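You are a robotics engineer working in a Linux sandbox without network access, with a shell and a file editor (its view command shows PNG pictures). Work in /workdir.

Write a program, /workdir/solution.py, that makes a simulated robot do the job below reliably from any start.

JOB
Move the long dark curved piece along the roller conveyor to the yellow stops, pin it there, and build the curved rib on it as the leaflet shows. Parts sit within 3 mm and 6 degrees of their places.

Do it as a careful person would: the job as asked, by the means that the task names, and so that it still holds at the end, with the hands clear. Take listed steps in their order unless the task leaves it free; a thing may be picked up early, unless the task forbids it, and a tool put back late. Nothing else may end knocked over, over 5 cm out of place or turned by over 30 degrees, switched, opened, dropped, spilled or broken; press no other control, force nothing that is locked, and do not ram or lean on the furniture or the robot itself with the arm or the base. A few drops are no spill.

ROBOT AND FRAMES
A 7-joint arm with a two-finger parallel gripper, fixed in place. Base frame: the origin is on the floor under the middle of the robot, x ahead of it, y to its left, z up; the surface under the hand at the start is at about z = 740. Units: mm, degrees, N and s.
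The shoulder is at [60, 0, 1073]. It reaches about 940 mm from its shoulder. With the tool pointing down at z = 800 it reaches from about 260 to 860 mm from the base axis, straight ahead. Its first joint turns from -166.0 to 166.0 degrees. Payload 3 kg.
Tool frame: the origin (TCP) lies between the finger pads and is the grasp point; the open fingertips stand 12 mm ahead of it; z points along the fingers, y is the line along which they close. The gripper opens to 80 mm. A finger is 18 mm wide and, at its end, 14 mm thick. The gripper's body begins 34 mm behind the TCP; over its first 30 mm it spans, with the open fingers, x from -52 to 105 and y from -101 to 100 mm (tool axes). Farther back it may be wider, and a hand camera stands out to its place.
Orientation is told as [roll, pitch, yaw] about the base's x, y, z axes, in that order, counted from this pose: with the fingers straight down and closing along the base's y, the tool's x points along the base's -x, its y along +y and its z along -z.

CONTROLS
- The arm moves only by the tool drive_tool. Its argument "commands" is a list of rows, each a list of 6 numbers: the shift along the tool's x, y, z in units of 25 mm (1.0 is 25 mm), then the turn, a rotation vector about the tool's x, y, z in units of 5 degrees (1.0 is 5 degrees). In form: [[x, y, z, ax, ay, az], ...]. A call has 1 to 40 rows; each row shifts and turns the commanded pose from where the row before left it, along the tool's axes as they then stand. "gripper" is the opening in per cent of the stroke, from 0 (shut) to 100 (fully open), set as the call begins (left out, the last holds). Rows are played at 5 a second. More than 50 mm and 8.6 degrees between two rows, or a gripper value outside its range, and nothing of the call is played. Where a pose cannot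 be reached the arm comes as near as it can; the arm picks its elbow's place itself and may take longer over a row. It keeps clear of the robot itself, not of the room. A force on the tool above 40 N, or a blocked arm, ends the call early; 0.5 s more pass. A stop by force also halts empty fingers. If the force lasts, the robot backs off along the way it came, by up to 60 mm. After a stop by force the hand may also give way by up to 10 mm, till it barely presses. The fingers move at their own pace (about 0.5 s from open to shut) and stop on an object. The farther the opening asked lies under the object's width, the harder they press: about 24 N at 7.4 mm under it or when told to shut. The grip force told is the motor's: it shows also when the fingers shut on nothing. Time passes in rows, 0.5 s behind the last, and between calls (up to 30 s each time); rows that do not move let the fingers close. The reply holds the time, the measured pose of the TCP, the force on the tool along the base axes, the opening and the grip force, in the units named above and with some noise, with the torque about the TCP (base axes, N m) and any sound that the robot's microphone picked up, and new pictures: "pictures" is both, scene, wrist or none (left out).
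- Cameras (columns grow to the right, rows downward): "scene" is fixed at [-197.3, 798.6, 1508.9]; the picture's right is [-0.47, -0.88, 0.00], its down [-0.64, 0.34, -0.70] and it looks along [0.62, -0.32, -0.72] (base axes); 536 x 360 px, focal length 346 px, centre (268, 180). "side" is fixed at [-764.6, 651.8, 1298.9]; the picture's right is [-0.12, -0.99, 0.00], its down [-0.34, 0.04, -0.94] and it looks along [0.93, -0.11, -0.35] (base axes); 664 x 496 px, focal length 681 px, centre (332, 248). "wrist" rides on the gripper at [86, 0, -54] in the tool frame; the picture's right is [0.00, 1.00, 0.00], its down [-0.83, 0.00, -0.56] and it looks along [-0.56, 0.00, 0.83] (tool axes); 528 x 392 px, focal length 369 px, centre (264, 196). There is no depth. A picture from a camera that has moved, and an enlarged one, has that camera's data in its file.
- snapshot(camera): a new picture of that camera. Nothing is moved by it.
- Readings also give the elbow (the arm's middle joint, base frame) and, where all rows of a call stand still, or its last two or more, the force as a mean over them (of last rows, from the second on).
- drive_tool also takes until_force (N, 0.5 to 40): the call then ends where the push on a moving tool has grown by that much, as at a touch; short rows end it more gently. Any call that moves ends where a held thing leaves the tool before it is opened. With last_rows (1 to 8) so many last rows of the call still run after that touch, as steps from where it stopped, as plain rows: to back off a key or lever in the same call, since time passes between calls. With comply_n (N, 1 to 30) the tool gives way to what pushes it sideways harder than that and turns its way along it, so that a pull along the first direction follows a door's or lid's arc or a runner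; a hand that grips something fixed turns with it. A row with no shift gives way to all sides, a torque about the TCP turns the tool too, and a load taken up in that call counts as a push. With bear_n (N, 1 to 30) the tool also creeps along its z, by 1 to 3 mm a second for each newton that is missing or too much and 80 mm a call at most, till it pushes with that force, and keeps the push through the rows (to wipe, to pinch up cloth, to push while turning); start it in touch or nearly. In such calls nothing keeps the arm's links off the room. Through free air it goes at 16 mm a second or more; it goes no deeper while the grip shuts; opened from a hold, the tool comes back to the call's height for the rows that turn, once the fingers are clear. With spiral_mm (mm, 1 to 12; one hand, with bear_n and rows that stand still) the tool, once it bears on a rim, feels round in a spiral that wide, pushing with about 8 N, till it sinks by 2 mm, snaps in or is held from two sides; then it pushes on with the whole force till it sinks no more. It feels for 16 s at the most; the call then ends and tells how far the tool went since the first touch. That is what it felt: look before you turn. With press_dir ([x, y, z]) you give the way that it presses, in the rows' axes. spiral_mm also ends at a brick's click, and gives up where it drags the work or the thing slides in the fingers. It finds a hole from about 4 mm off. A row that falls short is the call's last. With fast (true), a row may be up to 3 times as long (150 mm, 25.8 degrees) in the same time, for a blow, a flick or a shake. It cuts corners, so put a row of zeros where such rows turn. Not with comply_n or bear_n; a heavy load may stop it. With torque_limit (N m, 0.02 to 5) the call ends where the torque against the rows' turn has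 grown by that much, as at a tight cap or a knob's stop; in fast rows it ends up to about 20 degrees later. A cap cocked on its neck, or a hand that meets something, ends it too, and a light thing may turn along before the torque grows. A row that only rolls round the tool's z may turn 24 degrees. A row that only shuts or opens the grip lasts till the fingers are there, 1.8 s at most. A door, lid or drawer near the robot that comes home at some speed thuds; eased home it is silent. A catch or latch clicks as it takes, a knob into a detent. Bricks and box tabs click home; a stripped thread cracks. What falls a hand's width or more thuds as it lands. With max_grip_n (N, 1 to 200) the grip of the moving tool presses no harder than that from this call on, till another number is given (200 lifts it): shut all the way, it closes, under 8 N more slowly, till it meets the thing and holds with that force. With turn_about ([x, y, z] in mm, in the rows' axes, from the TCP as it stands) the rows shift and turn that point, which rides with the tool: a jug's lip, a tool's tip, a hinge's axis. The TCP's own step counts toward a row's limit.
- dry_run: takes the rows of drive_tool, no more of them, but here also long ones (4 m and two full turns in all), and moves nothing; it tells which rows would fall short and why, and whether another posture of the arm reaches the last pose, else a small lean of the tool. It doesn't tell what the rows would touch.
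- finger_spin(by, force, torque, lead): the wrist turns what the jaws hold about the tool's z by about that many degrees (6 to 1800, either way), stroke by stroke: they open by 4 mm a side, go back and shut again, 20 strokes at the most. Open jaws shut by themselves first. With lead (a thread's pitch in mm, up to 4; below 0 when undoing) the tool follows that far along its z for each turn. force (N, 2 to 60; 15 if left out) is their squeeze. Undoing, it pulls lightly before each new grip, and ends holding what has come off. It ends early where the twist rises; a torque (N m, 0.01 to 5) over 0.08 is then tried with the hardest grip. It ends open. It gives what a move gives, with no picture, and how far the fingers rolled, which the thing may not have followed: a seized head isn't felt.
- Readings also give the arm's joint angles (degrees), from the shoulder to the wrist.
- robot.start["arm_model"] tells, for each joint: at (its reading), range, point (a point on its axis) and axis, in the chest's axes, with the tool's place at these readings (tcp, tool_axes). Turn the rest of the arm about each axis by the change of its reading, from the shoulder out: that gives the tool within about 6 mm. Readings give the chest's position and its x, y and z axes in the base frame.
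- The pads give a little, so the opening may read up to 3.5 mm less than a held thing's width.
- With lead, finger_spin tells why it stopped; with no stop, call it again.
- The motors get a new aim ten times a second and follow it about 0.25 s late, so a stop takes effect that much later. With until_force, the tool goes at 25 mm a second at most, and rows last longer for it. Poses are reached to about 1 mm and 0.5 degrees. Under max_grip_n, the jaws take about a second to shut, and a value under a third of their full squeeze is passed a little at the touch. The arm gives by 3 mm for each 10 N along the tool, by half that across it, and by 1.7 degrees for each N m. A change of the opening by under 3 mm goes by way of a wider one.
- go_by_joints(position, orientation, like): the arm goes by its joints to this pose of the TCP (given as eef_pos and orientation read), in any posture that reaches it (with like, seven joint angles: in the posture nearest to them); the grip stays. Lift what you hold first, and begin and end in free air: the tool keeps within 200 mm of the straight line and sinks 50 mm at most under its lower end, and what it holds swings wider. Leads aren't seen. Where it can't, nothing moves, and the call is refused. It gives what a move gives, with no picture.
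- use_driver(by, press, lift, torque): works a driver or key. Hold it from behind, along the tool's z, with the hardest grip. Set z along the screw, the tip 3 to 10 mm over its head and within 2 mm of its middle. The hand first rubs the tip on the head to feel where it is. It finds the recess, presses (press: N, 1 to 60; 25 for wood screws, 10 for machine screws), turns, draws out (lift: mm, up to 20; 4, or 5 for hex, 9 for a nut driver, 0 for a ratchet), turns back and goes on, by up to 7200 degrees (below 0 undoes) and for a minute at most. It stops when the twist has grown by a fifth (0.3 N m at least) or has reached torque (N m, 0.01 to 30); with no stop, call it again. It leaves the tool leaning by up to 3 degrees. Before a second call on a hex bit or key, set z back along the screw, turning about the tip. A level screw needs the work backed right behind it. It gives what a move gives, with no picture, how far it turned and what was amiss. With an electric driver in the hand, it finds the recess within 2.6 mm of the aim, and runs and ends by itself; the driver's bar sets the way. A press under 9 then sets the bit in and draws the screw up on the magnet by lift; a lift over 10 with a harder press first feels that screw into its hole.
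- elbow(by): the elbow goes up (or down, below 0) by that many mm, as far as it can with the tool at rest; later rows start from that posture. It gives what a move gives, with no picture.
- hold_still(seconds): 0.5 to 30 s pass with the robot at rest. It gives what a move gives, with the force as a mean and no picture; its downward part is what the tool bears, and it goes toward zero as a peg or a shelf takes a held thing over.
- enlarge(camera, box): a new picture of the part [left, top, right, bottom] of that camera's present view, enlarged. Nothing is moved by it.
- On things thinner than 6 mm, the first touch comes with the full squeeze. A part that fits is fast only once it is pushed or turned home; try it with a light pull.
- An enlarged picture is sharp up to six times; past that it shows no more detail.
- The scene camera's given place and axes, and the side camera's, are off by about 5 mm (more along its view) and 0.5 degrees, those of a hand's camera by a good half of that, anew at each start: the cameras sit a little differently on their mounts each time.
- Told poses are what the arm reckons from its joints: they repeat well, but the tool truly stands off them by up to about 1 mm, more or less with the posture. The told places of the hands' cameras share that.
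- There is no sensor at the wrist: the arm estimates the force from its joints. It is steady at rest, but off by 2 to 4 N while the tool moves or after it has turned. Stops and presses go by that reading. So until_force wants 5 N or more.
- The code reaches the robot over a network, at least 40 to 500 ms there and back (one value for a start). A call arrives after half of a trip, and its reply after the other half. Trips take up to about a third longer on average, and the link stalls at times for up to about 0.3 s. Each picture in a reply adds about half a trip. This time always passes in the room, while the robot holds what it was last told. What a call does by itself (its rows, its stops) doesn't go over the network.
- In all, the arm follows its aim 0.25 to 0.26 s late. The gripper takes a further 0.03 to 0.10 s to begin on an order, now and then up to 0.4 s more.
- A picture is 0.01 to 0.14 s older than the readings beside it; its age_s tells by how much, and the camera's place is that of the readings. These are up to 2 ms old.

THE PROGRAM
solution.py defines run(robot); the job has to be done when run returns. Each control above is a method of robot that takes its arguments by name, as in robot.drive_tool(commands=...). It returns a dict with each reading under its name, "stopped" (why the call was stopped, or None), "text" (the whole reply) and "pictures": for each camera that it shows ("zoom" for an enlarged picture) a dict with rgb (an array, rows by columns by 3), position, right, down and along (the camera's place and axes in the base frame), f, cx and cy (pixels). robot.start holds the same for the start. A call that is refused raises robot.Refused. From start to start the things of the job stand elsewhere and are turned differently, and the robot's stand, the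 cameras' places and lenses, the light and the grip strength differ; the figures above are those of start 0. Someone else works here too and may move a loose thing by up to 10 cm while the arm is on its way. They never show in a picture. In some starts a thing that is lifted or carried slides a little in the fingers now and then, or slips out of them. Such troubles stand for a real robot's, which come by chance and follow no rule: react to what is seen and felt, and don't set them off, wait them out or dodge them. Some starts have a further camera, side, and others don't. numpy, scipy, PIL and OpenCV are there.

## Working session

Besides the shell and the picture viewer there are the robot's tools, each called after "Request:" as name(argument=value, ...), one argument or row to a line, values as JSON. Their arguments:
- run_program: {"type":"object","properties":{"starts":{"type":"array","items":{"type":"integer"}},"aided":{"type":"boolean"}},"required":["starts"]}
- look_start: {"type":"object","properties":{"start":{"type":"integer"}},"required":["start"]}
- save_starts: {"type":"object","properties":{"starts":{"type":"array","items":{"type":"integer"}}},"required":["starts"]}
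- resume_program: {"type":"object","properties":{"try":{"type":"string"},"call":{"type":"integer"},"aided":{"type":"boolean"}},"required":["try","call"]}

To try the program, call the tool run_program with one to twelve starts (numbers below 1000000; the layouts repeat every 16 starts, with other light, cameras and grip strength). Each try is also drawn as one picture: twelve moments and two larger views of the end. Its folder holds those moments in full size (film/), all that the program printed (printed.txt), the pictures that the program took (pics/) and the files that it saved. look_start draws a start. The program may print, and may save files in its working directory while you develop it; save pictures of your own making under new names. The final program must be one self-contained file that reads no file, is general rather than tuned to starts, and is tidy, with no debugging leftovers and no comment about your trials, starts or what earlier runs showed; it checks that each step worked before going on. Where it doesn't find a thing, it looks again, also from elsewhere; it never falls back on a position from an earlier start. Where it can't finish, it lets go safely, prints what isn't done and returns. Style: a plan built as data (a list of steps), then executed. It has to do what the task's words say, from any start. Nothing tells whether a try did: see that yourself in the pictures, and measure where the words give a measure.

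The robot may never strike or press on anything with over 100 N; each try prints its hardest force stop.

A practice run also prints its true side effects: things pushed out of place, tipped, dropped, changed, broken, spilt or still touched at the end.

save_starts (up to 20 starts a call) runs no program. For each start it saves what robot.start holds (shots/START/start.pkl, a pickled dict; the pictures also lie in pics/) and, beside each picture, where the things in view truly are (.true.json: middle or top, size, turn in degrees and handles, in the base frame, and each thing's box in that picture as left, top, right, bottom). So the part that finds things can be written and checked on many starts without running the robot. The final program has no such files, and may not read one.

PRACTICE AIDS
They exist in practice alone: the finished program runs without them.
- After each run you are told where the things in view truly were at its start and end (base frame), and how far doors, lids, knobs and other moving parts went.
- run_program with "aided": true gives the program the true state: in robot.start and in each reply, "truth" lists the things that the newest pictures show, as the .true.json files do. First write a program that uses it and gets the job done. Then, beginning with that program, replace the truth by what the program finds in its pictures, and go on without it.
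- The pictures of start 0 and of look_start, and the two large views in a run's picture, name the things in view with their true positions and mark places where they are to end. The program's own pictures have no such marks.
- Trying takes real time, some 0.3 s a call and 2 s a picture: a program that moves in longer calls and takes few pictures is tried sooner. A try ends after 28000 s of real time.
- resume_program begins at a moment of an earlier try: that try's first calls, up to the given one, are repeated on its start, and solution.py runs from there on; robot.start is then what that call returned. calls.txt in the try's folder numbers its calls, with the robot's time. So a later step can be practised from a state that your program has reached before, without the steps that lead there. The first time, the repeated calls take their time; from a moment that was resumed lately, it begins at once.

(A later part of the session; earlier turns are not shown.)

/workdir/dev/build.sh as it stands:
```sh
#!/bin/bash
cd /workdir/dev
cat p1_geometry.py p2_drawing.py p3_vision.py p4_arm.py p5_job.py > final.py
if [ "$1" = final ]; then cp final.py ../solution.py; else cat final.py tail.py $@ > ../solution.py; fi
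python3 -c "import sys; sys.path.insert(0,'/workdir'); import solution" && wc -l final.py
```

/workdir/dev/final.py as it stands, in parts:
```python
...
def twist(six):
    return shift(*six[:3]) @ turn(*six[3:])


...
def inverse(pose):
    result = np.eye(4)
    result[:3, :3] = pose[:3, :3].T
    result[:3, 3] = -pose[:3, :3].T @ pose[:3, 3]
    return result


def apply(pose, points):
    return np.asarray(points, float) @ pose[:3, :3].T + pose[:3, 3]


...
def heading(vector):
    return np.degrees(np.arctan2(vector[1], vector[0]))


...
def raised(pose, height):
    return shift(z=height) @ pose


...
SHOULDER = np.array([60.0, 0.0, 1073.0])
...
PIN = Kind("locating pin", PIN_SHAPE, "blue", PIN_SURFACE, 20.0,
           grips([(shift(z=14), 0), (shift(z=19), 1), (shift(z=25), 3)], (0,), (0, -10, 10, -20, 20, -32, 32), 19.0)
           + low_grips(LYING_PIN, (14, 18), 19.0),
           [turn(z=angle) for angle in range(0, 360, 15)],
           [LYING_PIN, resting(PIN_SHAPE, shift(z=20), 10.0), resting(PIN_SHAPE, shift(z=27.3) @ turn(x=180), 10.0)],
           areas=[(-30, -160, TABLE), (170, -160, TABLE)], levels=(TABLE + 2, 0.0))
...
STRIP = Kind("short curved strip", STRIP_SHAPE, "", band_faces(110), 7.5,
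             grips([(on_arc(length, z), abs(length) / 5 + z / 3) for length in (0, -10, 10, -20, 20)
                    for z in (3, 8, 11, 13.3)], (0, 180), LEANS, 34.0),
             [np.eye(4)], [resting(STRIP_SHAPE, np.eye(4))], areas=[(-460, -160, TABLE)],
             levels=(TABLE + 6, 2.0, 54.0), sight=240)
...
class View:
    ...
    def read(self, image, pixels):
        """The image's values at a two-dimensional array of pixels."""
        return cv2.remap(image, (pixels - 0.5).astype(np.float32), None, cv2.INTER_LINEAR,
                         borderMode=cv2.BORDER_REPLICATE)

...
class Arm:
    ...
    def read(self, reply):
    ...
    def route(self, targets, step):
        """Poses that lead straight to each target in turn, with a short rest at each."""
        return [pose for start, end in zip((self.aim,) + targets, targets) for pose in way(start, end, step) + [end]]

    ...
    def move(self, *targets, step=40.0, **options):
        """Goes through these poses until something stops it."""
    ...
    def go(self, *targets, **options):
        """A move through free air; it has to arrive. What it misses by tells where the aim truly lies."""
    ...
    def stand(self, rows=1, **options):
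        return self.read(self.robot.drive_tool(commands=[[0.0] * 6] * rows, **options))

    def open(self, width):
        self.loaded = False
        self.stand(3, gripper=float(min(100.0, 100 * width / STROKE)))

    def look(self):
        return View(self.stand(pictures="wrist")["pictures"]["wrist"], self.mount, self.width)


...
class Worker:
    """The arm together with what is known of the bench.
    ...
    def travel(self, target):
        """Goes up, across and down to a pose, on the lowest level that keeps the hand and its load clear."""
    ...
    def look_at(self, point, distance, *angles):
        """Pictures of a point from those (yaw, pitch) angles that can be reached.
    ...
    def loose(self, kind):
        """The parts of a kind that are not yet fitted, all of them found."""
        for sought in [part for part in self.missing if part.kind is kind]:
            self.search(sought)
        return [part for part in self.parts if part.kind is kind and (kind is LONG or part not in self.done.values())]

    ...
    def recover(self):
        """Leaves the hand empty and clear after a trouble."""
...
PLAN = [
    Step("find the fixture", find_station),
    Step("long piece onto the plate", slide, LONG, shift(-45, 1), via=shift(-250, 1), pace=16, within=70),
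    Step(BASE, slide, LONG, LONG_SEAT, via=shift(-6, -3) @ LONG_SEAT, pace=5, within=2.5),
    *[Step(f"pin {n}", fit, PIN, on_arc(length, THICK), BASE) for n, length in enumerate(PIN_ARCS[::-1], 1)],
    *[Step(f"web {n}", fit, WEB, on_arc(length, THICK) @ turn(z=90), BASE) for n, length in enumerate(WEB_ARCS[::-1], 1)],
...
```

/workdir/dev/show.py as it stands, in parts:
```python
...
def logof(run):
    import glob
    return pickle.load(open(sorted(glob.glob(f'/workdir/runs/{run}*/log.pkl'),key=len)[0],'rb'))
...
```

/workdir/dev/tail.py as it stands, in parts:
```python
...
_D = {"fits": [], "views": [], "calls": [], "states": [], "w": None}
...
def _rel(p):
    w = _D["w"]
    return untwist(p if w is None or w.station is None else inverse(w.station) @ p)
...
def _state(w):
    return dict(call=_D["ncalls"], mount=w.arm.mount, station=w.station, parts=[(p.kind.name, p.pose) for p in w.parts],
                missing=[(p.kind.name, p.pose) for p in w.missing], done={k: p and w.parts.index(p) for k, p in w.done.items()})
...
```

```bash
cd /workdir/dev; sed -n 331,700p p5_job.py; cat tail.py; cat x_drop.py
```

```text
# ---------------------------------------------------------------- the steps

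def find_station(worker, step):
    """Finds the fixture, and from several views of it how the hand's camera truly sits."""
    guess, score = max(map(station_in, worker.first_views), key=lambda pair: pair[1])
    spots = [apply(turn(z=angle), [700, 0, TABLE_HEIGHT]) for angle in (30, 0, 60, -30, 90, -60)]
    if score > 2.5:
        spots.insert(0, apply(guess, [0, -60, 0]))
    for view in (view for spot in spots for view in worker.look_at(spot, 400, (0, 15))):
        station, score = station_in(view)
        if score > 3.5:
            station, support = fit_pose(FIT_UP_PLATE, station, [view], (8, 8, 8, 0, 0, 2), reach=10.0)
            if support > 0.4:
                break
    else:
        raise Trouble("the fixture is not to be seen")
    worker.station = station
    views = ([view] + worker.look_at(apply(station, [150, 10, 0]), 220, (-80, 0), (0, -15), (0, 34), (100, 0))
             + worker.look_at(apply(station, [-140, 10, 0]), 220, (100, 10), (0, 10)))
    mount, station, worst = calibrate(views, station)
    if worst < 0.5:
        raise Trouble("the views of the fixture do not agree")
    worker.arm.mount, worker.station = mount, station
    worker.parts = [Part(kind, station @ rack) for kind in KINDS for rack in kind.racks]
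    worker.missing = [Part(kind, station @ shift(*area)) for kind in KINDS for area in kind.areas]


def slide(worker, step):
    """Draws the long piece over the rollers and the plate to its seat, without lifting it."""
    piece, = worker.loose(LONG)
    via, goal = worker.station @ step.via, worker.station @ step.seat
    route = ([via] if apply(inverse(via), piece.middle)[0] < 0 else []) + [goal @ NUDGE]
    ground = worker.ground(3, piece)

    def outlook(_, in_hand, width):
        tools = [raised(pose, piece.pose[2, 3] - pose[2, 3]) @ inverse(in_hand) for pose in [piece.pose] + route]
        sweep = [tool for start, end in zip(tools, tools[1:]) for tool in way(start, end, 6)]
        clear = min(ground.gap(sweep, hand_points(width)).min(), ground.gap(tools[-1], hand_points(width + RELEASE_PLAY)))
        return max(map(strain, tools[1:])) if clear > 0 else np.inf, tools[-1]

    if LONG.distance(piece.pose, goal) > step.within:
        _, grip = worker.choose_grip(piece, LONG.grips, outlook)
        if not grip:
            raise Trouble("the long piece cannot be gripped as it lies")
        worker.grasp(piece, grip)
        worker.arm.move(*[raised(pose, piece.pose[2, 3] - pose[2, 3]) @ inverse(worker.in_hand) for pose in route],
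                        step=step.pace)
        worker.release()
        piece.pose = raised(levelled(piece.pose), goal[2, 3] - piece.pose[2, 3])
        worker.measure(piece, [worker.arm.look()] + worker.look_at(piece.middle, 300, (0, 25)), (4, 4, 0.3, 0, 0, 2), 5.0)
    if LONG.distance(piece.pose, goal) > step.within:
        raise Trouble("the long piece has not come to its place")
    return piece


def fit(worker, step):
    """Picks up a part, seats it in its host and lets go."""
    kind, host, arm = step.kind, worker.done[step.host], worker.arm
    for part in worker.loose(kind):
        if part.sits_at(host.pose @ step.seat):
            return part

    def outlook(part, in_hand, width, margin=2):
        ground, seats = worker.ground(margin, part), [host.pose @ step.seat @ spin for spin in kind.alike]
        if ground.gap(seats[0], kind.skin) > -kind.tab - 2.5:
            for tool in sorted((seat @ inverse(in_hand) for seat in seats), key=strain):
                if strain(tool) < np.inf and ground.gap(tool, hand_points(width, width + RELEASE_PLAY)) > margin - 0.5:
                    return strain(tool), tool
        return np.inf, None

    def seated_tool():
        _, tool = outlook(worker.held, worker.in_hand, arm.width, margin=0)
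        if tool is None:
            raise Trouble(f"the {kind.name} cannot be seated as it is held")
        return tool

    worker.pick_up(kind, outlook)
    part = worker.held
    for _ in range(3):
        aside = host.pose @ shift(y=-step.aside) @ inverse(host.pose)
        worker.travel(raised(aside @ seated_tool(), kind.tab + SAG + TRAVEL_MARGIN + 2))
        worker.measure(host, [worker.look_in_hand()], (1.5, 1.5, 1, 0, 0, 0.5))
        target = seated_tool()
        arm.go(raised(target, kind.tab + 8), step=10)
        arm.lower(target[2, 3] - 12, 14.0)
        if arm.pose[2, 3] > target[2, 3] + 1.5:
            arm.feel_in()
        if arm.pose[2, 3] < target[2, 3] + 2:
            break
        arm.go(raised(arm.pose, 12), step=8)
    else:
        raise Trouble(f"the {kind.name} does not go in")
    worker.release()
    check_seat(worker, step, part, [arm.look()])
    return part


def check_seat(worker, step, part, views):
    """Raises a trouble unless the views show the part in the step's seat."""
    part.pose = seat = (worker.done[step.host].pose if step.host else worker.station) @ step.seat
    worker.measure(part, views, (1, 1, 2, 2, 2, 1), least=0.5)
    if not part.sits_at(seat):
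        worker.forget(part)
        raise Trouble(f"the {part.kind.name} is not in its seat")
    part.pose = levelled(part.pose)


def inspect(worker, step):
    """Looks along the rib and checks each part that has been fitted."""
    views = [view for x in (-110, 0, 110)
             for view in worker.look_at(apply(worker.station, [x, 20, 30]), 240, (0, -10))]
    last_steps = {worker.done[earlier.name]: earlier for earlier in PLAN if worker.done.get(earlier.name)}
    for part, earlier in last_steps.items():
        check_seat(worker, earlier, part, views)


# ---------------------------------------------------------------- the plan

@dataclass
class Step:
    """One step of the plan.

    seat: where its part goes, in the frame of the part of the step `host`, or else of the station.
    aside: how far short of the seat a part that would hide its host is held for the last look.
    via, pace, within: a slide's way point, its length a row and how near it has to come.
    """
    name: str
    action: callable
    kind: Kind = None
    seat: np.ndarray = None
    host: str = ""
    aside: float = 0.0
    via: np.ndarray = None
    pace: float = 0.0
    within: float = 0.0


BASE, TOP = "long piece to the stops", "short strip"
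PLAN = [
    Step("find the fixture", find_station),
    Step("long piece onto the plate", slide, LONG, shift(-45, 1), via=shift(-250, 1), pace=16, within=70),
    Step(BASE, slide, LONG, LONG_SEAT, via=shift(-6, -3) @ LONG_SEAT, pace=5, within=2.5),
    *[Step(f"pin {n}", fit, PIN, on_arc(length, THICK), BASE) for n, length in enumerate(PIN_ARCS[::-1], 1)],
    *[Step(f"web {n}", fit, WEB, on_arc(length, THICK) @ turn(z=90), BASE) for n, length in enumerate(WEB_ARCS[::-1], 1)],
    Step("check the pins and webs", inspect),
    Step(TOP, fit, STRIP, shift(z=THICK + 40), BASE, aside=50),
    *[Step(f"lug {n}", fit, LUG, on_arc(length, THICK), TOP) for n, length in enumerate(LUG_ARCS[::-2], 1)],
    Step("lifting eye", fit, EYE, on_arc(LUG_ARCS[1], THICK), TOP),
    Step("check the rib", inspect),
]
MOST_TRIES = 5


def run(robot):
    """Does the first step of the plan that is not done, until all are or one has been tried too often."""
    worker, tries = Worker(robot), collections.Counter()
    while left := [step for step in PLAN if step.name not in worker.done]:
        step = left[0]
        tries[step.name] += 1
        if tries[step.name] > MOST_TRIES:
            print("Not done:", ", ".join(step.name for step in left))
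            return
        try:
            placed = step.action(worker, step)
            worker.done[step.name] = placed
        except (Trouble, robot.Refused) as trouble:
            print(f"{step.name}: {trouble}")
            worker.recover()
    print("The rib is built.")


# ================================================================ development only
import pickle as _pk, time as _time, traceback as _tb
np.set_printoptions(precision=2, suppress=True, linewidth=200)
_D = {"fits": [], "views": [], "calls": [], "states": [], "w": None}
_SHAPES = {id(v): k for k, v in list(globals().items()) if k.endswith("_SHAPE") or k in ("FIT_UP_PLATE", "FINGER", "FURNITURE", "FIXED")}
_name = lambda shape: _SHAPES.get(id(shape), "FIXED")
def _rel(p):
    w = _D["w"]
    return untwist(p if w is None or w.station is None else inverse(w.station) @ p)
_view_init = View.__init__
def _vi(self, picture, *a, **k):
    _view_init(self, picture, *a, **k); self.n = len(_D["views"]); self.args = a
    _D["views"].append(({k: v for k, v in picture.items()}, a))
View.__init__ = _vi
_fit = fit_pose
def fit_pose(shape, pose, views, spread, others=(), reach=3.0, about=None, **k):
    out = _fit(shape, pose, views, spread, others, reach, about, **k)
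    _D["fits"].append(dict(shape=_name(shape), guess=pose, views=[v.n for v in views], cams=[v.pose for v in views], spread=spread,
                           others=[(_name(s), p) for s, p in others], reach=reach, about=about, pose=out[0], support=out[1]))
    if not _D.get("quiet"): print(f"   fit#{len(_D['fits'])-1} {_name(shape)} v{[v.n for v in views]} sup {out[1]:.2f} at {_rel(out[0])} moved {untwist(inverse(pose if about is None else about) @ out[0] @ inverse(pose) @ (pose if about is None else about))}")
    return out
_read = Arm.read
def _rd(self, reply):
    _D["ncalls"] += 1
    try: r = _read(self, reply)
    except Trouble:
        _D["calls"].append({k: v for k, v in reply.items() if k != "pictures"})
        print(f"  c{len(_D['calls'])-1} t{reply['t']:.0f} {_rel(self.pose)[:3]} SLIPPED", (self.stopped or "")[:20]); raise
    _D["calls"].append({k: v for k, v in reply.items() if k != "pictures"})
    extra = [l for l in reply["text"].splitlines() if not l.startswith(("t:", "eef", "orient", "force", "torque", "width", "finger_f", "joint", "elbow", "chest", "mean force", "stopped in row", "picture", "wrist"))]
    lean, yaw = lean_and_yaw(self.pose)
    extra = [l for l in extra if not l.startswith(("truth", "true", "stops so", "joints allow"))]
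    print(f"  c{len(_D['calls'])-1} t{reply['t']:.0f} {_rel(self.pose)[:3]} lean {np.linalg.norm(lean):.1f} yaw {yaw:.1f} st {stretch(self.pose):.0f} w {self.width} f {self.force}", (self.stopped or "")[:50], " ".join(extra)[:200])
    return r
Arm.read = _rd
_winit = Worker.__init__
def _wi(self, robot):
    _D["w"] = None; _winit(self, robot); _D["w"] = self
Worker.__init__ = _wi
def _state(w):
    return dict(call=_D["ncalls"], mount=w.arm.mount, station=w.station, parts=[(p.kind.name, p.pose) for p in w.parts],
                missing=[(p.kind.name, p.pose) for p in w.missing], done={k: p and w.parts.index(p) for k, p in w.done.items()})
_D["ncalls"] = -1
_reaches = Arm.reaches
def _rc(self, *t):
    ok = _reaches(self, *t); _D["ncalls"] += 1
    if not ok: print("   dry_run: short")
    return ok
Arm.reaches = _rc
_grasp = Worker.grasp
def _gr(self, part, grip):
    print(f"   GRASP {part.kind.name} at {_rel(part.pose)} grip {untwist(grip.tool @ DOWN)} w {grip.width:.1f} cost {grip.cost:.1f} play {grip.play} feel {grip.feel}")
    return _grasp(self, part, grip)
Worker.grasp = _gr
_examine = Worker.examine
def _ex(self, sought, guess, view):
    n = len(_D["views"]); st = _state(self); out = _examine(self, sought, guess, view)
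    _D.setdefault("exams", []).append(dict(kind=sought.kind.name, hint=sought.pose, guess=guess, views=[view.n] + list(range(n, len(_D["views"]))), out=out, state=st, call=len(_D["calls"]) - 1))
    print(f"   EXAM#{len(_D['exams'])-1} {sought.kind.name} guess {_rel(guess)} ->", None if out is None else _rel(out))
    return out
Worker.examine = _ex
_sight = Worker.sightings
def _sg(self, view, sought):
    _D["quiet"] = True; out = _sight(self, view, sought); _D["quiet"] = False
    _D.setdefault("sights", []).append(dict(kind=sought.kind.name, hint=sought.pose, view=view.n, out=out, state=_state(self), call=len(_D["calls"]) - 1))
    print(f"   SIGHT#{len(_D['sights'])-1} {sought.kind.name} v{view.n}:", [_rel(p)[:3].round().tolist() for p in out[:5]], f"cpu {_time.process_time():.0f}")
    return out
Worker.sightings = _sg
def _wrap(action):
    def act(worker, step):
        _D["states"].append((step.name, _state(worker)))
        print(f"== {step.name} (call {_D['ncalls']}, cpu {_time.process_time():.0f})")
        try:
            return action(worker, step)
        except Trouble as t:
            print("!! trouble:", t); _D.setdefault("troubles", []).append(f"{step.name}: {t}"); raise
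        finally:
            if action.__name__ == "find_station" and worker.station is not None:
                print("   mount", untwist(worker.arm.mount), "station", untwist(worker.station))
    return act
for _s in PLAN: _s.action = _wrap(_s.action)
_run = run
def run(robot):
    try:
        _run(robot)
    except Exception:
        print(_tb.format_exc())
    finally:
        _w, _D["w"] = _D["w"], None
        _pk.dump(_D, open("log.pkl", "wb"))
        print("." + " " * 2300 + ".")
        print("SLIPS", [t.split(":")[0] for t in _D.get("troubles", []) if "slipped" in t], "TROUBLES", [t[:70] for t in _D.get("troubles", []) if "slipped" not in t], "LEFT", [s.name for s in PLAN if s.name not in _w.done], "cpu", round(_time.process_time()), "calls", len(_D["calls"]), "views", len(_D["views"]))

# development only: let go of the part somewhere on its way
_DROP = dict(p=0.55, seen=set(), rng=None)
_travel = Worker.travel
def _tr(self, target):
    import os
    rng = _DROP["rng"] = _DROP["rng"] or np.random.default_rng(int.from_bytes(os.urandom(4), "little"))
    if not self.held or id(self.held) in _DROP["seen"]:
        return _travel(self, target)
    _DROP["seen"].add(id(self.held))
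    if rng.random() > _DROP["p"]:
        return _travel(self, target)
    arm, got = self.arm, []
    arm.go = lambda *t, **k: got.append(t)
    try: _travel(self, target)
    finally: del arm.go
    poses = arm.route(got[0], 10.0)
    rise = sum(1 for p in poses if np.linalg.norm(p[:2, 3] - poses[0][:2, 3]) < 1)
    k = int(rng.integers(1, rise + 3)) if rng.random() < 0.6 else int(rng.integers(rise, len(poses)))
    k = min(k, len(poses) - 1)
    arm.go(*([poses[rise - 1]] if k >= rise else []), poses[k], step=30.0)
    print("   FORCED DROP", self.held.kind.name, _rel(arm.pose)[:3])
    _D.setdefault("drops", []).append((self.held.kind.name, _rel(arm.pose)[:3].round().tolist(), len(_D["calls"])))
    arm.stand(2, gripper=min(100.0, (arm.width + 14) / 0.8))
    arm.stand(3, gripper=0.0)
    arm.stand(3, gripper=0.0)
    print("   (still held)")
    return _travel(self, target)
Worker.travel = _tr
```

```bash
cd /workdir/dev; ./build.sh final; cat show.py; cat tr.sh; cat devlib.py; cat edit.py; cat res.py; ls /workdir; ls /workdir/runs 2>/dev/null | tail -20; nproc; free -g
```

```text
1366 final.py
"""show.py run cols scale fit#... : overlays of logged fits (prefix v for plain views)"""
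import sys
from devlib import *
FIXED=FURNITURE+FIT_UP_PLATE
def logof(run):
    import glob
    return pickle.load(open(sorted(glob.glob(f'/workdir/runs/{run}*/log.pkl'),key=len)[0],'rb'))
def viewof(D,n,cam=None):
    pic,a=D['views'][n]; v=View(pic,*a)
    if cam is not None: v.pose=cam
    return v
def fitof(D,k):
    f=D['fits'][k]; vs=[viewof(D,n,c) for n,c in zip(f['views'],f['cams'])]
    return f,vs,globals()[f['shape']],[(globals()[s],p) for s,p in f['others']]
if __name__=='__main__':
    D=logof(sys.argv[1]); sc=float(sys.argv[3]); ims=[]
    for a in sys.argv[4:]:
        if a[0]=='v': ims.append(overlay(viewof(D,int(a[1:])),[],sc,.85)); continue
        f,vs,shape,oth=fitof(D,int(a))
        for v in vs: ims.append(overlay(v,[(shape,f['pose'],oth+v.fingers)],sc,.85))
    sheet(ims,int(sys.argv[2]))
#!/bin/bash
# tr.sh run_start 'from regexp' 'to regexp' : short log
sed -n "/$2/,/$3/p" /workdir/runs/$1/printed.txt | sed -e 's/stops so far.*//' -e 's/  */ /g' -e 's/stopped in row/STOP/' -e 's/: the force on the tool changed b.*/ force/' | cut -c1-${4:-170}
import pickle,os
from PIL import Image, ImageDraw
_d=os.path.dirname(os.path.abspath(__file__))
for _f in ('p1_geometry.py','p2_drawing.py','p3_vision.py'):
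    if os.path.exists(_d+'/'+_f): exec(open(_d+'/'+_f).read())
def load(f,mount=np.eye(4)): return View(pickle.load(open(f,'rb'))['pic'],mount)
def overlay(view,items,scale=2,gamma=.7):
    im=Image.fromarray((255*(view.rgb/255)**gamma).astype(np.uint8)).resize(tuple(int(x*scale) for x in view.size),Image.BICUBIC); dr=ImageDraw.Draw(im)
    for shape,pose,others in items:
        p,t=visible_edges(view,shape,pose,others)
        for q in view.project(apply(pose,p))*scale: dr.rectangle([q[0]-1,q[1]-1,q[0],q[1]],fill=(255,0,255))
    return im
def sheet(ims,cols,out='/workdir/t.png'):
    w=max(i.width for i in ims); h=max(i.height for i in ims)
    W=Image.new('RGB',(w*cols,h*((len(ims)+cols-1)//cols)))
    for k,i in enumerate(ims): W.paste(i,((k%cols)*w,(k//cols)*h))
    W.save(out)
def bundle(build,x0,spread,reaches,verbose=True):
    """build(x)-> list of (view,camera,shape,pose,others); shapes may change with x (same topology)."""
    from scipy.optimize import least_squares
    x=np.array(x0,float); x0=x.copy(); spread=np.array(spread,float)
    for reach in reaches:
        M=[]
        for view,cam,shape,pose,others in build(x):
            view.pose=cam
            E=np.vstack([p.edges for p in shape]); p,t=visible_edges(view,shape,pose,others)
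            from scipy.spatial import cKDTree
            if len(p)==0: M.append(None); continue
            idx=cKDTree(E[:,:6]).query(np.c_[p,t])[1]
            M.append((idx,len(E))+match_edges(view,apply(pose,p),t@pose[:3,:3].T,reach))
        def res(x):
            out=[]
            for (view,cam,shape,pose,_),m in zip(build(x),M):
                if m is None: continue
                E=np.vstack([p.edges for p in shape])
                if len(E)!=m[1]: return None
                out.append(((view.project(apply(pose,E[m[0],:3]),cam)-m[2])*m[3]).sum(1))
            return np.concatenate(out)
        w=np.concatenate([m[4] for m in M if m]); e=res(x); J=[]
        for k in range(len(x)):
            for h in (1e-3,-1e-3):
                r=res(x+h*np.eye(len(x))[k])
                if r is not None: J.append((r-e)/h); break
        J=np.array(J).T
        for sc in (.6,.35,.2,.2):
            tr=w/(1+(e/max(sc*reach,.4))**2)**2
            H=(J.T*tr)@J+np.diag(spread**-2); st=np.linalg.solve(H,-(J.T*tr)@e-(x-x0)/spread**2); x+=st; e=e+J@st
    if verbose: print('n',len(e),'support',np.mean((w>0)&(abs(e)<.9)).round(3),'med',np.median(abs(e[w>0])).round(3))
    return x
def sub(f,a,b,n=1):
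    s=open(f).read(); assert s.count(a)>=1,(f,a); open(f,'w').write(s.replace(a,b) if n==0 else s.replace(a,b,n))
def cut(f,a,b,new=''):
    s=open(f).read(); i=s.index(a); j=s.index(b,i) if b else len(s); open(f,'w').write(s[:i]+new+s[j:])
"""res.py run 'step name' [nth] -> x_res.py with the state at that step; prints the call to resume from"""
import sys
from show import *
D=logof(sys.argv[1]); st=[s for n,s in D['states'] if n==sys.argv[2]][int(sys.argv[3]) if len(sys.argv)>3 else 0]
L=lambda a: 'np.array(%r)'%np.round(a,7).tolist()
P=lambda ps: ', '.join('Part(_KINDS[%r],%s)'%(k,L(p)) for k,p in ps)
open('x_res.py','w').write(f"""
_KINDS={{k.name:k for k in KINDS}}
_wi0=Worker.__init__
def _wi1(self,robot):
    _D["ncalls"]={st['call']-1}
    _wi0(self,robot); self.arm.mount={L(st['mount'])}; self.station={L(st['station'])}
    self.parts=[{P(st['parts'])}]; self.missing=[{P(st['missing'])}]
    self.done={{k:None if i is None else self.parts[i] for k,i in {st['done']!r}.items()}}
Worker.__init__=_wi1
""")
print('call',st['call'])
dev
m_scene.png
m_wrist.png
pics
runs
shots
solution.py
start0
t.png
t2.png
016_start9
017_start0
018_start0
019_start10
019_start12
019_start13
019_start14
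019_start5
019_start6
019_start9
020_start10
021_start10
022_start1
022_start11
022_start2
022_start3
022_start4
022_start7
022_start8
022_start9
2
               total        used        free      shared  buff/cache   available
Mem:               3           0           3           0           0           3
Swap:              0           0           0
```

Request:
run_program(
  starts=[1],
)

```text
start 1: the program ran to its end; ended at 559 s after 247 calls; force stops 0; side effects: none; picture: runs/023_start1/film.png
truly, at the start (base frame, mm): long dark curved piece middle [398.0, 589.0, 792.0], turned -45.0 degrees; short curved strip middle [224.0, 459.0, 744.0], turned -50.0 degrees; web plate middle [404.0, 360.0, 771.0], turned 45.0 degrees; web plate middle [436.0, 327.0, 771.0], turned 45.0 degrees; web plate middle [469.0, 295.0, 771.0], turned 45.0 degrees; web plate middle [501.0, 262.0, 771.0], turned 45.0 degrees; fixing lug middle [561.0, 202.0, 764.0], turned 45.0 degrees; lifting eye middle [594.0, 170.0, 773.0], turned 45.0 degrees; fixing lug middle [627.0, 137.0, 764.0], turned 45.0 degrees; locating pin middle [617.0, 268.0, 768.0], turned -90.0 degrees; locating pin middle [675.0, 82.0, 767.0], turned 14.0 degrees
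truly, at the end (base frame, mm): long dark curved piece middle [710.0, 293.0, 792.0], turned -45.0 degrees; short curved strip middle [717.0, 299.0, 840.0], turned -45.0 degrees; web plate middle [782.0, 229.0, 816.0], turned 33.0 degrees; web plate middle [744.0, 280.0, 816.0], turned 41.0 degrees; web plate middle [698.0, 326.0, 816.0], turned -131.0 degrees; web plate middle [647.0, 364.0, 816.0], turned -123.0 degrees; fixing lug middle [764.0, 256.0, 857.0], turned 127.0 degrees; lifting eye middle [722.0, 304.0, 866.0], turned -45.0 degrees; fixing lug middle [673.0, 346.0, 857.0], turned -37.0 degrees; locating pin middle [811.0, 177.0, 800.0], turned -94.0 degrees; locating pin middle [595.0, 394.0, 800.0], turned 34.0 degrees; conveyor roller middle [555.0, 449.0, 776.0], turned to 1501.3 degrees (shut 0.0, open 360.0); conveyor roller middle [527.0, 477.0, 776.0], turned to 724.3 degrees (shut 0.0, open 360.0); conveyor roller middle [499.0, 505.0, 776.0], turned to 724.5 degrees (shut 0.0, open 360.0); curved rib leaflet middle [797.0, 599.0, 873.0], turned -46.0 degrees
truly, parts that move: conveyor roller turns from 0 (shut) to 360 (open) degrees: 0 at the start, 0 to 1501.3 on the way, 1501.3 at the end; conveyor roller turns from 0 (shut) to 360 (open) degrees: 0 at the start, -0.7 to 724.3 on the way, 724.3 at the end; conveyor roller turns from 0 (shut) to 360 (open) degrees: 0 at the start, -0.2 to 724.5 on the way, 724.5 at the end; conveyor roller turns from 0 (shut) to 360 (open) degrees: 0 at the start, 0 to 1501.3 on the way, 1501.3 at the end; conveyor roller turns from 0 (shut) to 360 (open) degrees: -0 at the start, -1 to 753.3 on the way, 753.3 at the end; conveyor roller turns from 0 (shut) to 360 (open) degrees: -0 at the start, -1.4 to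 770.2 on the way, 770.2 at the end; conveyor roller turns from 0 (shut) to 360 (open) degrees: -0 at the start, -1.6 to 763.9 on the way, 763.9 at the end; conveyor roller turns from 0 (shut) to 360 (open) degrees: -0.4 at the start, -0.4 to 612.2 on the way, 612.2 at the end
The rib is built.
```

View /workdir/runs/023_start1/film.png

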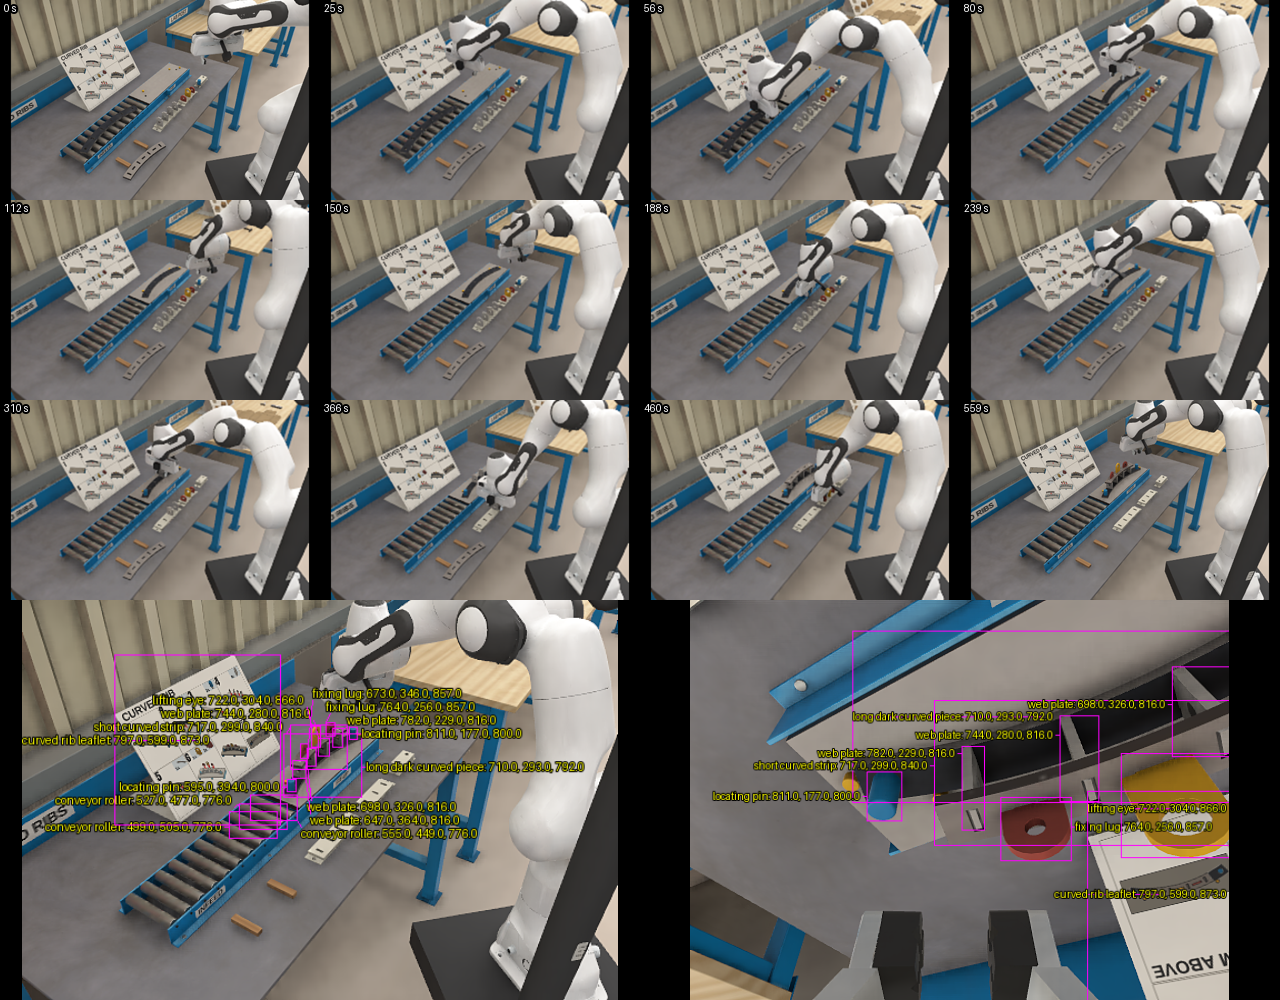

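```bash
cd /workdir/dev; cat a6.py; python3 a6.py 019; python3 a6.py 018; ls /workdir/runs/022_start3 /workdir/runs/022_start3/film; python3 - <<'E'
from show import *
for s in (1,2,3,4,7,8,9,11):
    D=logof(f'022_start{s}')
    print(s,len(D['views']),len(D['calls']),D.get('drops'), 'truth' in D['calls'][-1])
E
```

```text
"""a6.py run : drops with true landing places in the station frame"""
from show import *
import glob,sys,re
np.set_printoptions(precision=0,suppress=True,linewidth=200)
for r in sorted(glob.glob('/workdir/runs/%s_*'%sys.argv[1])):
    D=pickle.load(open(r+'/log.pkl','rb'))
    S=[s['station'] for n,s in D['states'] if s['station'] is not None]
    if not S: continue
    F=lambda p: apply(inverse(S[0]),p)
    C=D['calls']
    for i,c in enumerate(C):
        if c['stopped'] and 'left the tool' in c['stopped']:
            prev=C[i-1]
            held=min(prev.get('truth') or [dict(centre=[0,0,0],name='?')],key=lambda t:np.linalg.norm(np.array(t['centre'])-prev['eef_pos']))
            before=[np.array(t['centre']) for cc in C[max(0,i-40):i] for t in cc.get('truth') or [] if t['name']==held['name']]
            land=None
            for cc in C[i:i+8]:
                for t in cc.get('truth') or []:
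                    if t['name']==held['name'] and min(np.linalg.norm(b-t['centre']) for b in before)>1.5: land=(F(t['centre']),t['tilt'])
            print(r.split('/')[-1],i,held['name'],'from',F(prev['eef_pos']),'to',F(c['eef_pos']),c['stopped'][11:18],'dt',round(c['t']-prev['t'],1),'grip',prev['finger_force'],'land',land, [l for l in c['text'].splitlines() if 'sound' in l or 'thud' in l])
019_start10 78 locating pin from [ 238. -197.    6.] to [ 214. -146.   78.] row 8:  dt 2.5 grip 33.7 land (array([ 268., -199.,  -38.]), 90) []
019_start10 168 web plate from [-127. -159.    1.] to [-119. -114.   63.] row 7:  dt 2.2 grip 34.1 land (array([-173., -212.,  -45.]), 90) []
019_start10 224 fixing lug from [  51. -159.   -2.] to [  53. -138.  108.] row 8:  dt 2.4 grip 33.8 land (array([   87., -1009.,  -785.]), 90) ['heard: thud']
019_start12 58 locating pin from [ 94. -99.   1.] to [129. -43.  74.] row 8:  dt 2.3 grip 28.1 land None []
019_start12 128 web plate from [-172. -159.    2.] to [-105.  -71.   67.] row 10: dt 2.5 grip 28.0 land (array([-119., -159.,  -17.]), 16) []
019_start14 60 locating pin from [-113. -220.    1.] to [ 40. -95.  79.] row 13: dt 3.1 grip 29.5 land (array([ -84., -164.,  -38.]), 90) []
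019_start14 76 locating pin from [ 221. -177.    2.] to [ 203. -136.   73.] row 7:  dt 2.1 grip 30.5 land (array([ 209., -199.,  -38.]), 90) []
019_start14 92 locating pin from [ 198. -208.  -17.] to [ 195. -187.   39.] row 7:  dt 2.0 grip 30.2 land (array([ 206., -217.,  -38.]), 90) []
019_start14 264 fixing lug from [ -44. -159.   25.] to [-330. -226.   15.] row 40: dt 9.6 grip 30.3 land (array([-317., -213.,  -45.]), 90) []
019_start5 148 web plate from [-218. -159.    1.] to [-182. -133.   71.] row 7:  dt 1.9 grip 31.4 land (array([-264., -196.,  -38.]), 90) []
018_start0 72 locating pin from [ 122. -230.   -1.] to [  44. -166.   79.] row 9:  dt 2.4 grip 24.3 land None []
018_start0 87 locating pin from [ 122. -230.    2.] to [  83. -199.   82.] row 7:  dt 2.1 grip 24.1 land (array([ 163., -227.,  -38.]), 90) []
018_start0 185 short curved strip from [-459. -211.  -19.] to [-386. -181.   26.] row 7:  dt 2.0 grip 24.1 land None []
/workdir/runs/022_start3:
calls.txt
film
film.png
log.pkl
pics
printed.txt
solution.py

/workdir/runs/022_start3/film:
00_0s.png
01_42s.png
02_83s.png
03_112s.png
04_163s.png
05_231s.png
06_332s.png
07_461s.png
08_646s.png
09_762s.png
10_903s.png
11_1051s.png
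1 274 580 [('web plate', [-264.0, -160.0, 37.0], 99)] True
2 164 406 [('locating pin', [-79.0, -112.0, 53.0], 83), ('web plate', [-256.0, -154.0, 72.0], 128), ('web plate', [-219.0, -159.0, 36.0], 271), ('web plate', [-163.0, -159.0, 71.0], 298), ('web plate', [-121.0, -152.0, 61.0], 315)] True
3 186 433 [('locating pin', [153.0, -228.0, 63.0], 59), ('web plate', [-218.0, -159.0, 46.0], 117), ('web plate', [-122.0, -113.0, 72.0], 132)] True
4 263 539 None True
7 367 818 [('locating pin', [-1.0, -216.0, 61.0], 61), ('web plate', [-264.0, -159.0, 36.0], 120), ('web plate', [-210.0, -154.0, 72.0], 135), ('web plate', [-165.0, -152.0, 72.0], 172), ('web plate', [-127.0, -159.0, 61.0], 335)] True
8 152 374 [('locating pin', [210.0, -231.0, 17.0], 75), ('locating pin', [49.0, -238.0, 54.0], 106), ('web plate', [-120.0, -89.0, 67.0], 165)] True
9 207 465 [('web plate', [27.0, -37.0, 70.0], 99), ('web plate', [-139.0, -137.0, 63.0], 117)] True
11 191 440 [('locating pin', [-72.0, -206.0, 69.0], 77), ('web plate', [-31.0, 26.0, 73.0], 137)] True
```

```bash
cd /workdir/dev; python3 - <<'E'
from show import *
np.set_printoptions(precision=0,suppress=True,linewidth=200)
D=logof('022_start4'); C=D['calls']
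print(C[5].keys()); print(C[-1]['truth'][:3])
for i in range(0,len(C),22): print(i,np.array(C[i]['joint angles']),np.array(C[i]['elbow']),np.array(C[i]['eef_pos']))
D=logof('019_start6'); C=D['calls']
J=np.array([c['joint angles'] for c in C]); print(J.min(0),J.max(0))
for i in range(0,len(C),22): print(i,np.array(C[i]['joint angles']),np.array(C[i]['elbow']),np.array(C[i]['eef_pos']))
D=logof('022_start3')
print([(s['kind'],s['view']) for s in D['sights']])
E
```

```text
dict_keys(['stopped', 'text', 't', 'eef_pos', 'orientation', 'force', 'torque', 'width', 'finger_force', 'joint angles', 'elbow', "joints allow a turn about the tool's z of", 'chest position', 'chest axes', 'truth'])
[{'name': 'long dark curved piece', 'centre': [606.0, 399.0, 792.0], 'size': [354.0, 66.0, 8.0], 'yaw': -45.0, 'tilt': 0, 'foot_top_z': [788.0, 796.0]}, {'name': 'short curved strip', 'centre': [119.0, 632.0, 756.0], 'size': [238.0, 48.0, 8.0], 'yaw': -34.0, 'tilt': 0, 'foot_top_z': [752.0, 760.0]}, {'name': 'web plate', 'centre': [298.0, 466.0, 771.0], 'size': [34.0, 6.0, 55.0], 'yaw': 45.0, 'tilt': 0, 'foot_top_z': [743.0, 798.0]}]
0 [ 76. -22.   6. 148.   3.  54.  80.] [  42.  -41. 1396.] [ 113.  400. 1030.]
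22 [ 61.  42.   3.  90.  -3.  48. -56.] [ 188.  243. 1250.] [366. 629. 843.]
44 [ 49.  12. -13. 112.   2.  80.  -2.] [ 169.   98. 1365.] [463. 301. 992.]
66 [ 40.  29. -17. 100. -10.  71. -40.] [ 246.  125. 1311.] [619. 210. 926.]
88 [ 41.  26. -20. 120.  16.  31. -11.] [ 237.  117. 1321.] [622. 213. 860.]
110 [ 16.  40. -24.  73.  14.  87.  -7.] [ 320.   40. 1266.] [732.  -3. 988.]
132 [ 50.  19. -11. 130.   8.  26.  -6.] [ 187.  128. 1346.] [493. 344. 861.]
154 [72. 41. -1. 84.  1. 50. -1.] [ 147.  255. 1257.] [305. 696. 906.]
176 [84. 46.  2. 69. -2. 59.  0.] [  89.  283. 1233.] [126. 777. 953.]
198 [ 42.  29. -23. 117.  20.  33. -13.] [ 244.  122. 1313.] [641. 198. 859.]
220 [ 61.  36. -21. 101.  -6.  64. -41.] [ 206.  200. 1285.] [533. 367. 865.]
242 [ 42.  33. -29. 108.  24.  39. -15.] [ 262.  126. 1297.] [689. 163. 876.]
264 [ 18.  58. -31.  66.   8.  71. -47.] [ 363.   57. 1180.] [787. -64. 865.]
286 [ 88.  32. -10.  82.   4.  91.  -3.] [  81.  236. 1297.] [158. 605. 990.]
308 [86. 56. -8. 58.  7. 61. -3.] [  92.  305. 1184.] [176. 789. 907.]
330 [ 41.  34. -38.  87.  17.  91. -12.] [ 269.  114. 1297.] [646. 117. 990.]
352 [ 68.  38. -30. 101.   1.  64. -45.] [ 190.  217. 1279.] [532. 368. 865.]
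374 [ 38.  53. -36.  56.  26.  92. -11.] [ 319.  144. 1210.] [739. 241. 985.]
396 [ 65.  29. -45. 117.  31.  41. -20.] [ 198.  160. 1322.] [625. 227. 907.]
418 [101.  35. -26.  82.  12.  92.  -8.] [  52.  243. 1291.] [158. 605. 990.]
440 [102.  48. -20.  83.  20.  48. -10.] [  29.  286. 1229.] [109. 737. 860.]
462 [ 59.  33. -52.  96.  21.  89. -16.] [ 227.  151. 1309.] [604. 159. 992.]
484 [ 67.  38. -49. 100.  10.  70. -53.] [ 211.  195. 1287.] [619. 209. 926.]
506 [132. -83. -96. 111. -89.  79.  44.] [ 330. -181. 1106.] [641. 199. 860.]
528 [ 160.  -76. -102.   84.  -79.  105.  -10.] [ 380.  -27. 1133.] [643. 257. 862.]
[  7. -14. -20.  59. -66.  10. -99.] [ 67.  52.  27. 157.  16. 101.  75.]
0 [ 47. -14.   0. 135.   0.  58.  47.] [  64.    5. 1400.] [ 378.  339. 1062.]
22 [ 45.  43.  19.  92. -18.  48. -53.] [ 233.  214. 1250.] [389. 609. 842.]
44 [ 28.  13.   3. 109.  -0.  83.   0.] [ 191.   76. 1363.] [ 499.  265. 1005.]
66 [ 34.  37.  -2.  91. -17.  71. -36.] [ 274.  140. 1276.] [619. 292. 888.]
88 [ 23.  45.  -3.  82.   3.  52. -21.] [ 323.  105. 1236.] [740. 249. 858.]
110 [ 15.  45.  13.  85. -12.  52. -91.] [ 325.   89. 1241.] [711. 300. 860.]
132 [ 22.  20.  23. 137. -18.  26. -75.] [ 214.   98. 1344.] [398. 366. 824.]
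154 [ 21.  42.  22.  96. -20.  46. -95.] [ 299.  126. 1256.] [578. 436. 836.]
176 [ 66.  29.   6. 131. -63.  11.  -3.] [ 146.  210. 1308.] [181. 517. 778.]
198 [  9.  41.  23.  85. -18.  57. -90.] [ 316.   74. 1262.] [695. 327. 915.]
220 [ 13.  39.  24.  89. -18.  55. -92.] [ 304.   92. 1270.] [652. 375. 909.]
[('long curved piece', 10), ('locating pin', 18), ('locating pin', 20), ('locating pin', 23), ('web plate', 35), ('web plate', 38), ('web plate', 43), ('web plate', 46), ('web plate', 49), ('web plate', 50), ('web plate', 55), ('web plate', 56), ('web plate', 61), ('web plate', 66), ('web plate', 73), ('web plate', 78), ('web plate', 81), ('web plate', 84), ('web plate', 89), ('web plate', 92), ('web plate', 93), ('web plate', 94), ('web plate', 101), ('web plate', 106), ('web plate', 107), ('web plate', 108), ('web plate', 113), ('web plate', 114), ('web plate', 117), ('web plate', 122), ('web plate', 127), ('web plate', 130), ('web plate', 133), ('web plate', 136), ('web plate', 139), ('web plate', 140), ('web plate', 141), ('web plate', 142), ('web plate', 145), ('web plate', 150), ('web plate', 153), ('web plate', 154), ('web plate', 157), ('web plate', 158), ('web plate', 161), ('web plate', 166), ('web plate', 171), ('web plate', 172), ('web plate', 175), ('web plate', 178), ('web plate', 183), ('web plate', 184), ('web plate', 185)]
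```

```bash
cd /workdir/dev; cat > x_collect.py <<'E'

# development only: drop parts and photograph where they land
import os as _os
_rng = np.random.default_rng(int.from_bytes(_os.urandom(4), "little"))
class _Dropped(Exception): pass
_SURVEY = [(-540, -130, 400, 18), (-320, -130, 400, 18), (-100, -130, 400, 18), (120, -130, 400, 18), (300, -130, 400, 18), (-90, 0, 340, 34), (90, 0, 340, 34)]
_poses = []
def _survey(w):
    w.arm.open(0.0)
    out = []
    if not _poses:
        for x, y, d, pitch in _SURVEY:
            p = apply(w.station, [x, y, -30])
            v = w.look_at(p, d, ((heading(w.station[:3, 1]) - heading(p - SHOULDER) + 180) % 360 - 180, pitch))
            if v: _poses.append(w.arm.aim); out.append(v[0].n)
    else:
        for p in _poses:
            w.travel(p)
            if abs(_D["calls"][-1]["joint angles"][2]) > 25:
                j = _D["calls"][-1]["joint angles"]; w.arm.read(w.arm.robot.elbow(by=60)); print("ELBOW", j, _D["calls"][-1]["joint angles"])
            out.append(w.arm.look().n)
    _D.setdefault("surveys", []).append(dict(views=out, state=_state(w), truth=[t for c in _D["calls"][-3 * len(_poses):] for t in c.get("truth") or []]))
    return _D["surveys"][-1]
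_seen = set()
_travel = Worker.travel
def _tr(self, target):
    if not self.held or id(self.held) in _seen: return _travel(self, target)
    _seen.add(id(self.held))
    if _rng.random() > {"locating pin": 0.5, "web plate": 0.5, "short curved strip": 0.3}.get(self.held.kind.name, 0.9): return _travel(self, target)
    arm, got = self.arm, []
    arm.go = lambda *t, **k: got.append(t)
    try: _travel(self, target)
    finally: del arm.go
    poses = arm.route(got[0], 10.0)
    rise = sum(1 for p in poses if np.linalg.norm(p[:2, 3] - poses[0][:2, 3]) < 1)
    k = int(_rng.integers(2, rise + 3)) if _rng.random() < 0.5 else int(_rng.integers(rise, len(poses)))
    k = min(k, len(poses) - 1)
    arm.go(*([poses[rise - 1]] if k >= rise else []), poses[k] @ twist(_rng.normal(size=6) * [2, 2, 0, 2, 2, 2]), step=30.0)
    print("   FORCED DROP", self.held.kind.name, _rel(arm.pose)[:3])
    arm.open(arm.width + 14); arm.stand(4)
    raise _Dropped
Worker.travel = _tr
def _run(robot):
    w = Worker(robot)
    for step in PLAN[:3]: w.done[step.name] = step.action(w, step)
    w.loose(PIN); w.loose(STRIP)
    last = _survey(w)
    for step in PLAN[3:]:
        if step.action.__name__ != "act" or step.kind is None or step.host not in w.done: continue
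        try:
            w.done[step.name] = step.action(w, step)
        except (_Dropped, Trouble) as t:
            if not w.held:
                w.missing = []; w.recover(); continue
            part, w.held, w.arm.loaded = w.held, None, False
            w.parts.remove(part); at = w.arm.pose
            w.arm.move(raised(w.arm.pose, 40), step=10)
            now = _survey(w)
            known = [p.middle for p in w.parts if p.kind is part.kind] + [t["centre"] for t in last["truth"] if t["name"] == part.kind.name and np.linalg.norm(t["centre"] - part.middle) > 12]
            cands = [t for t in now["truth"] if t["name"] == part.kind.name and all(np.linalg.norm(np.array(t["centre"]) - k) > 14 for k in known)]
            case = dict(kind=part.kind.name, hint=part.pose, at=at, before=last, after=now, truth=cands[0] if cands else None, close=[])
            if cands and cands[0]["centre"][2] > 700:
                c = np.array(cands[0]["centre"]) + _rng.normal(size=3) * 4
                try: case["close"] = [v.n for v in w.look_at(c, part.kind.sight, (0, -5), (50, 25), (-50, 25), (0, 34))]
                except Trouble: pass
            print("CASE", case["kind"], case["truth"] and (apply(inverse(w.station), case["truth"]["centre"]), case["truth"]["tilt"]))
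            _D.setdefault("cases", []).append(case); last = now
E
./build.sh x_collect.py
```

```text
1366 final.py
```

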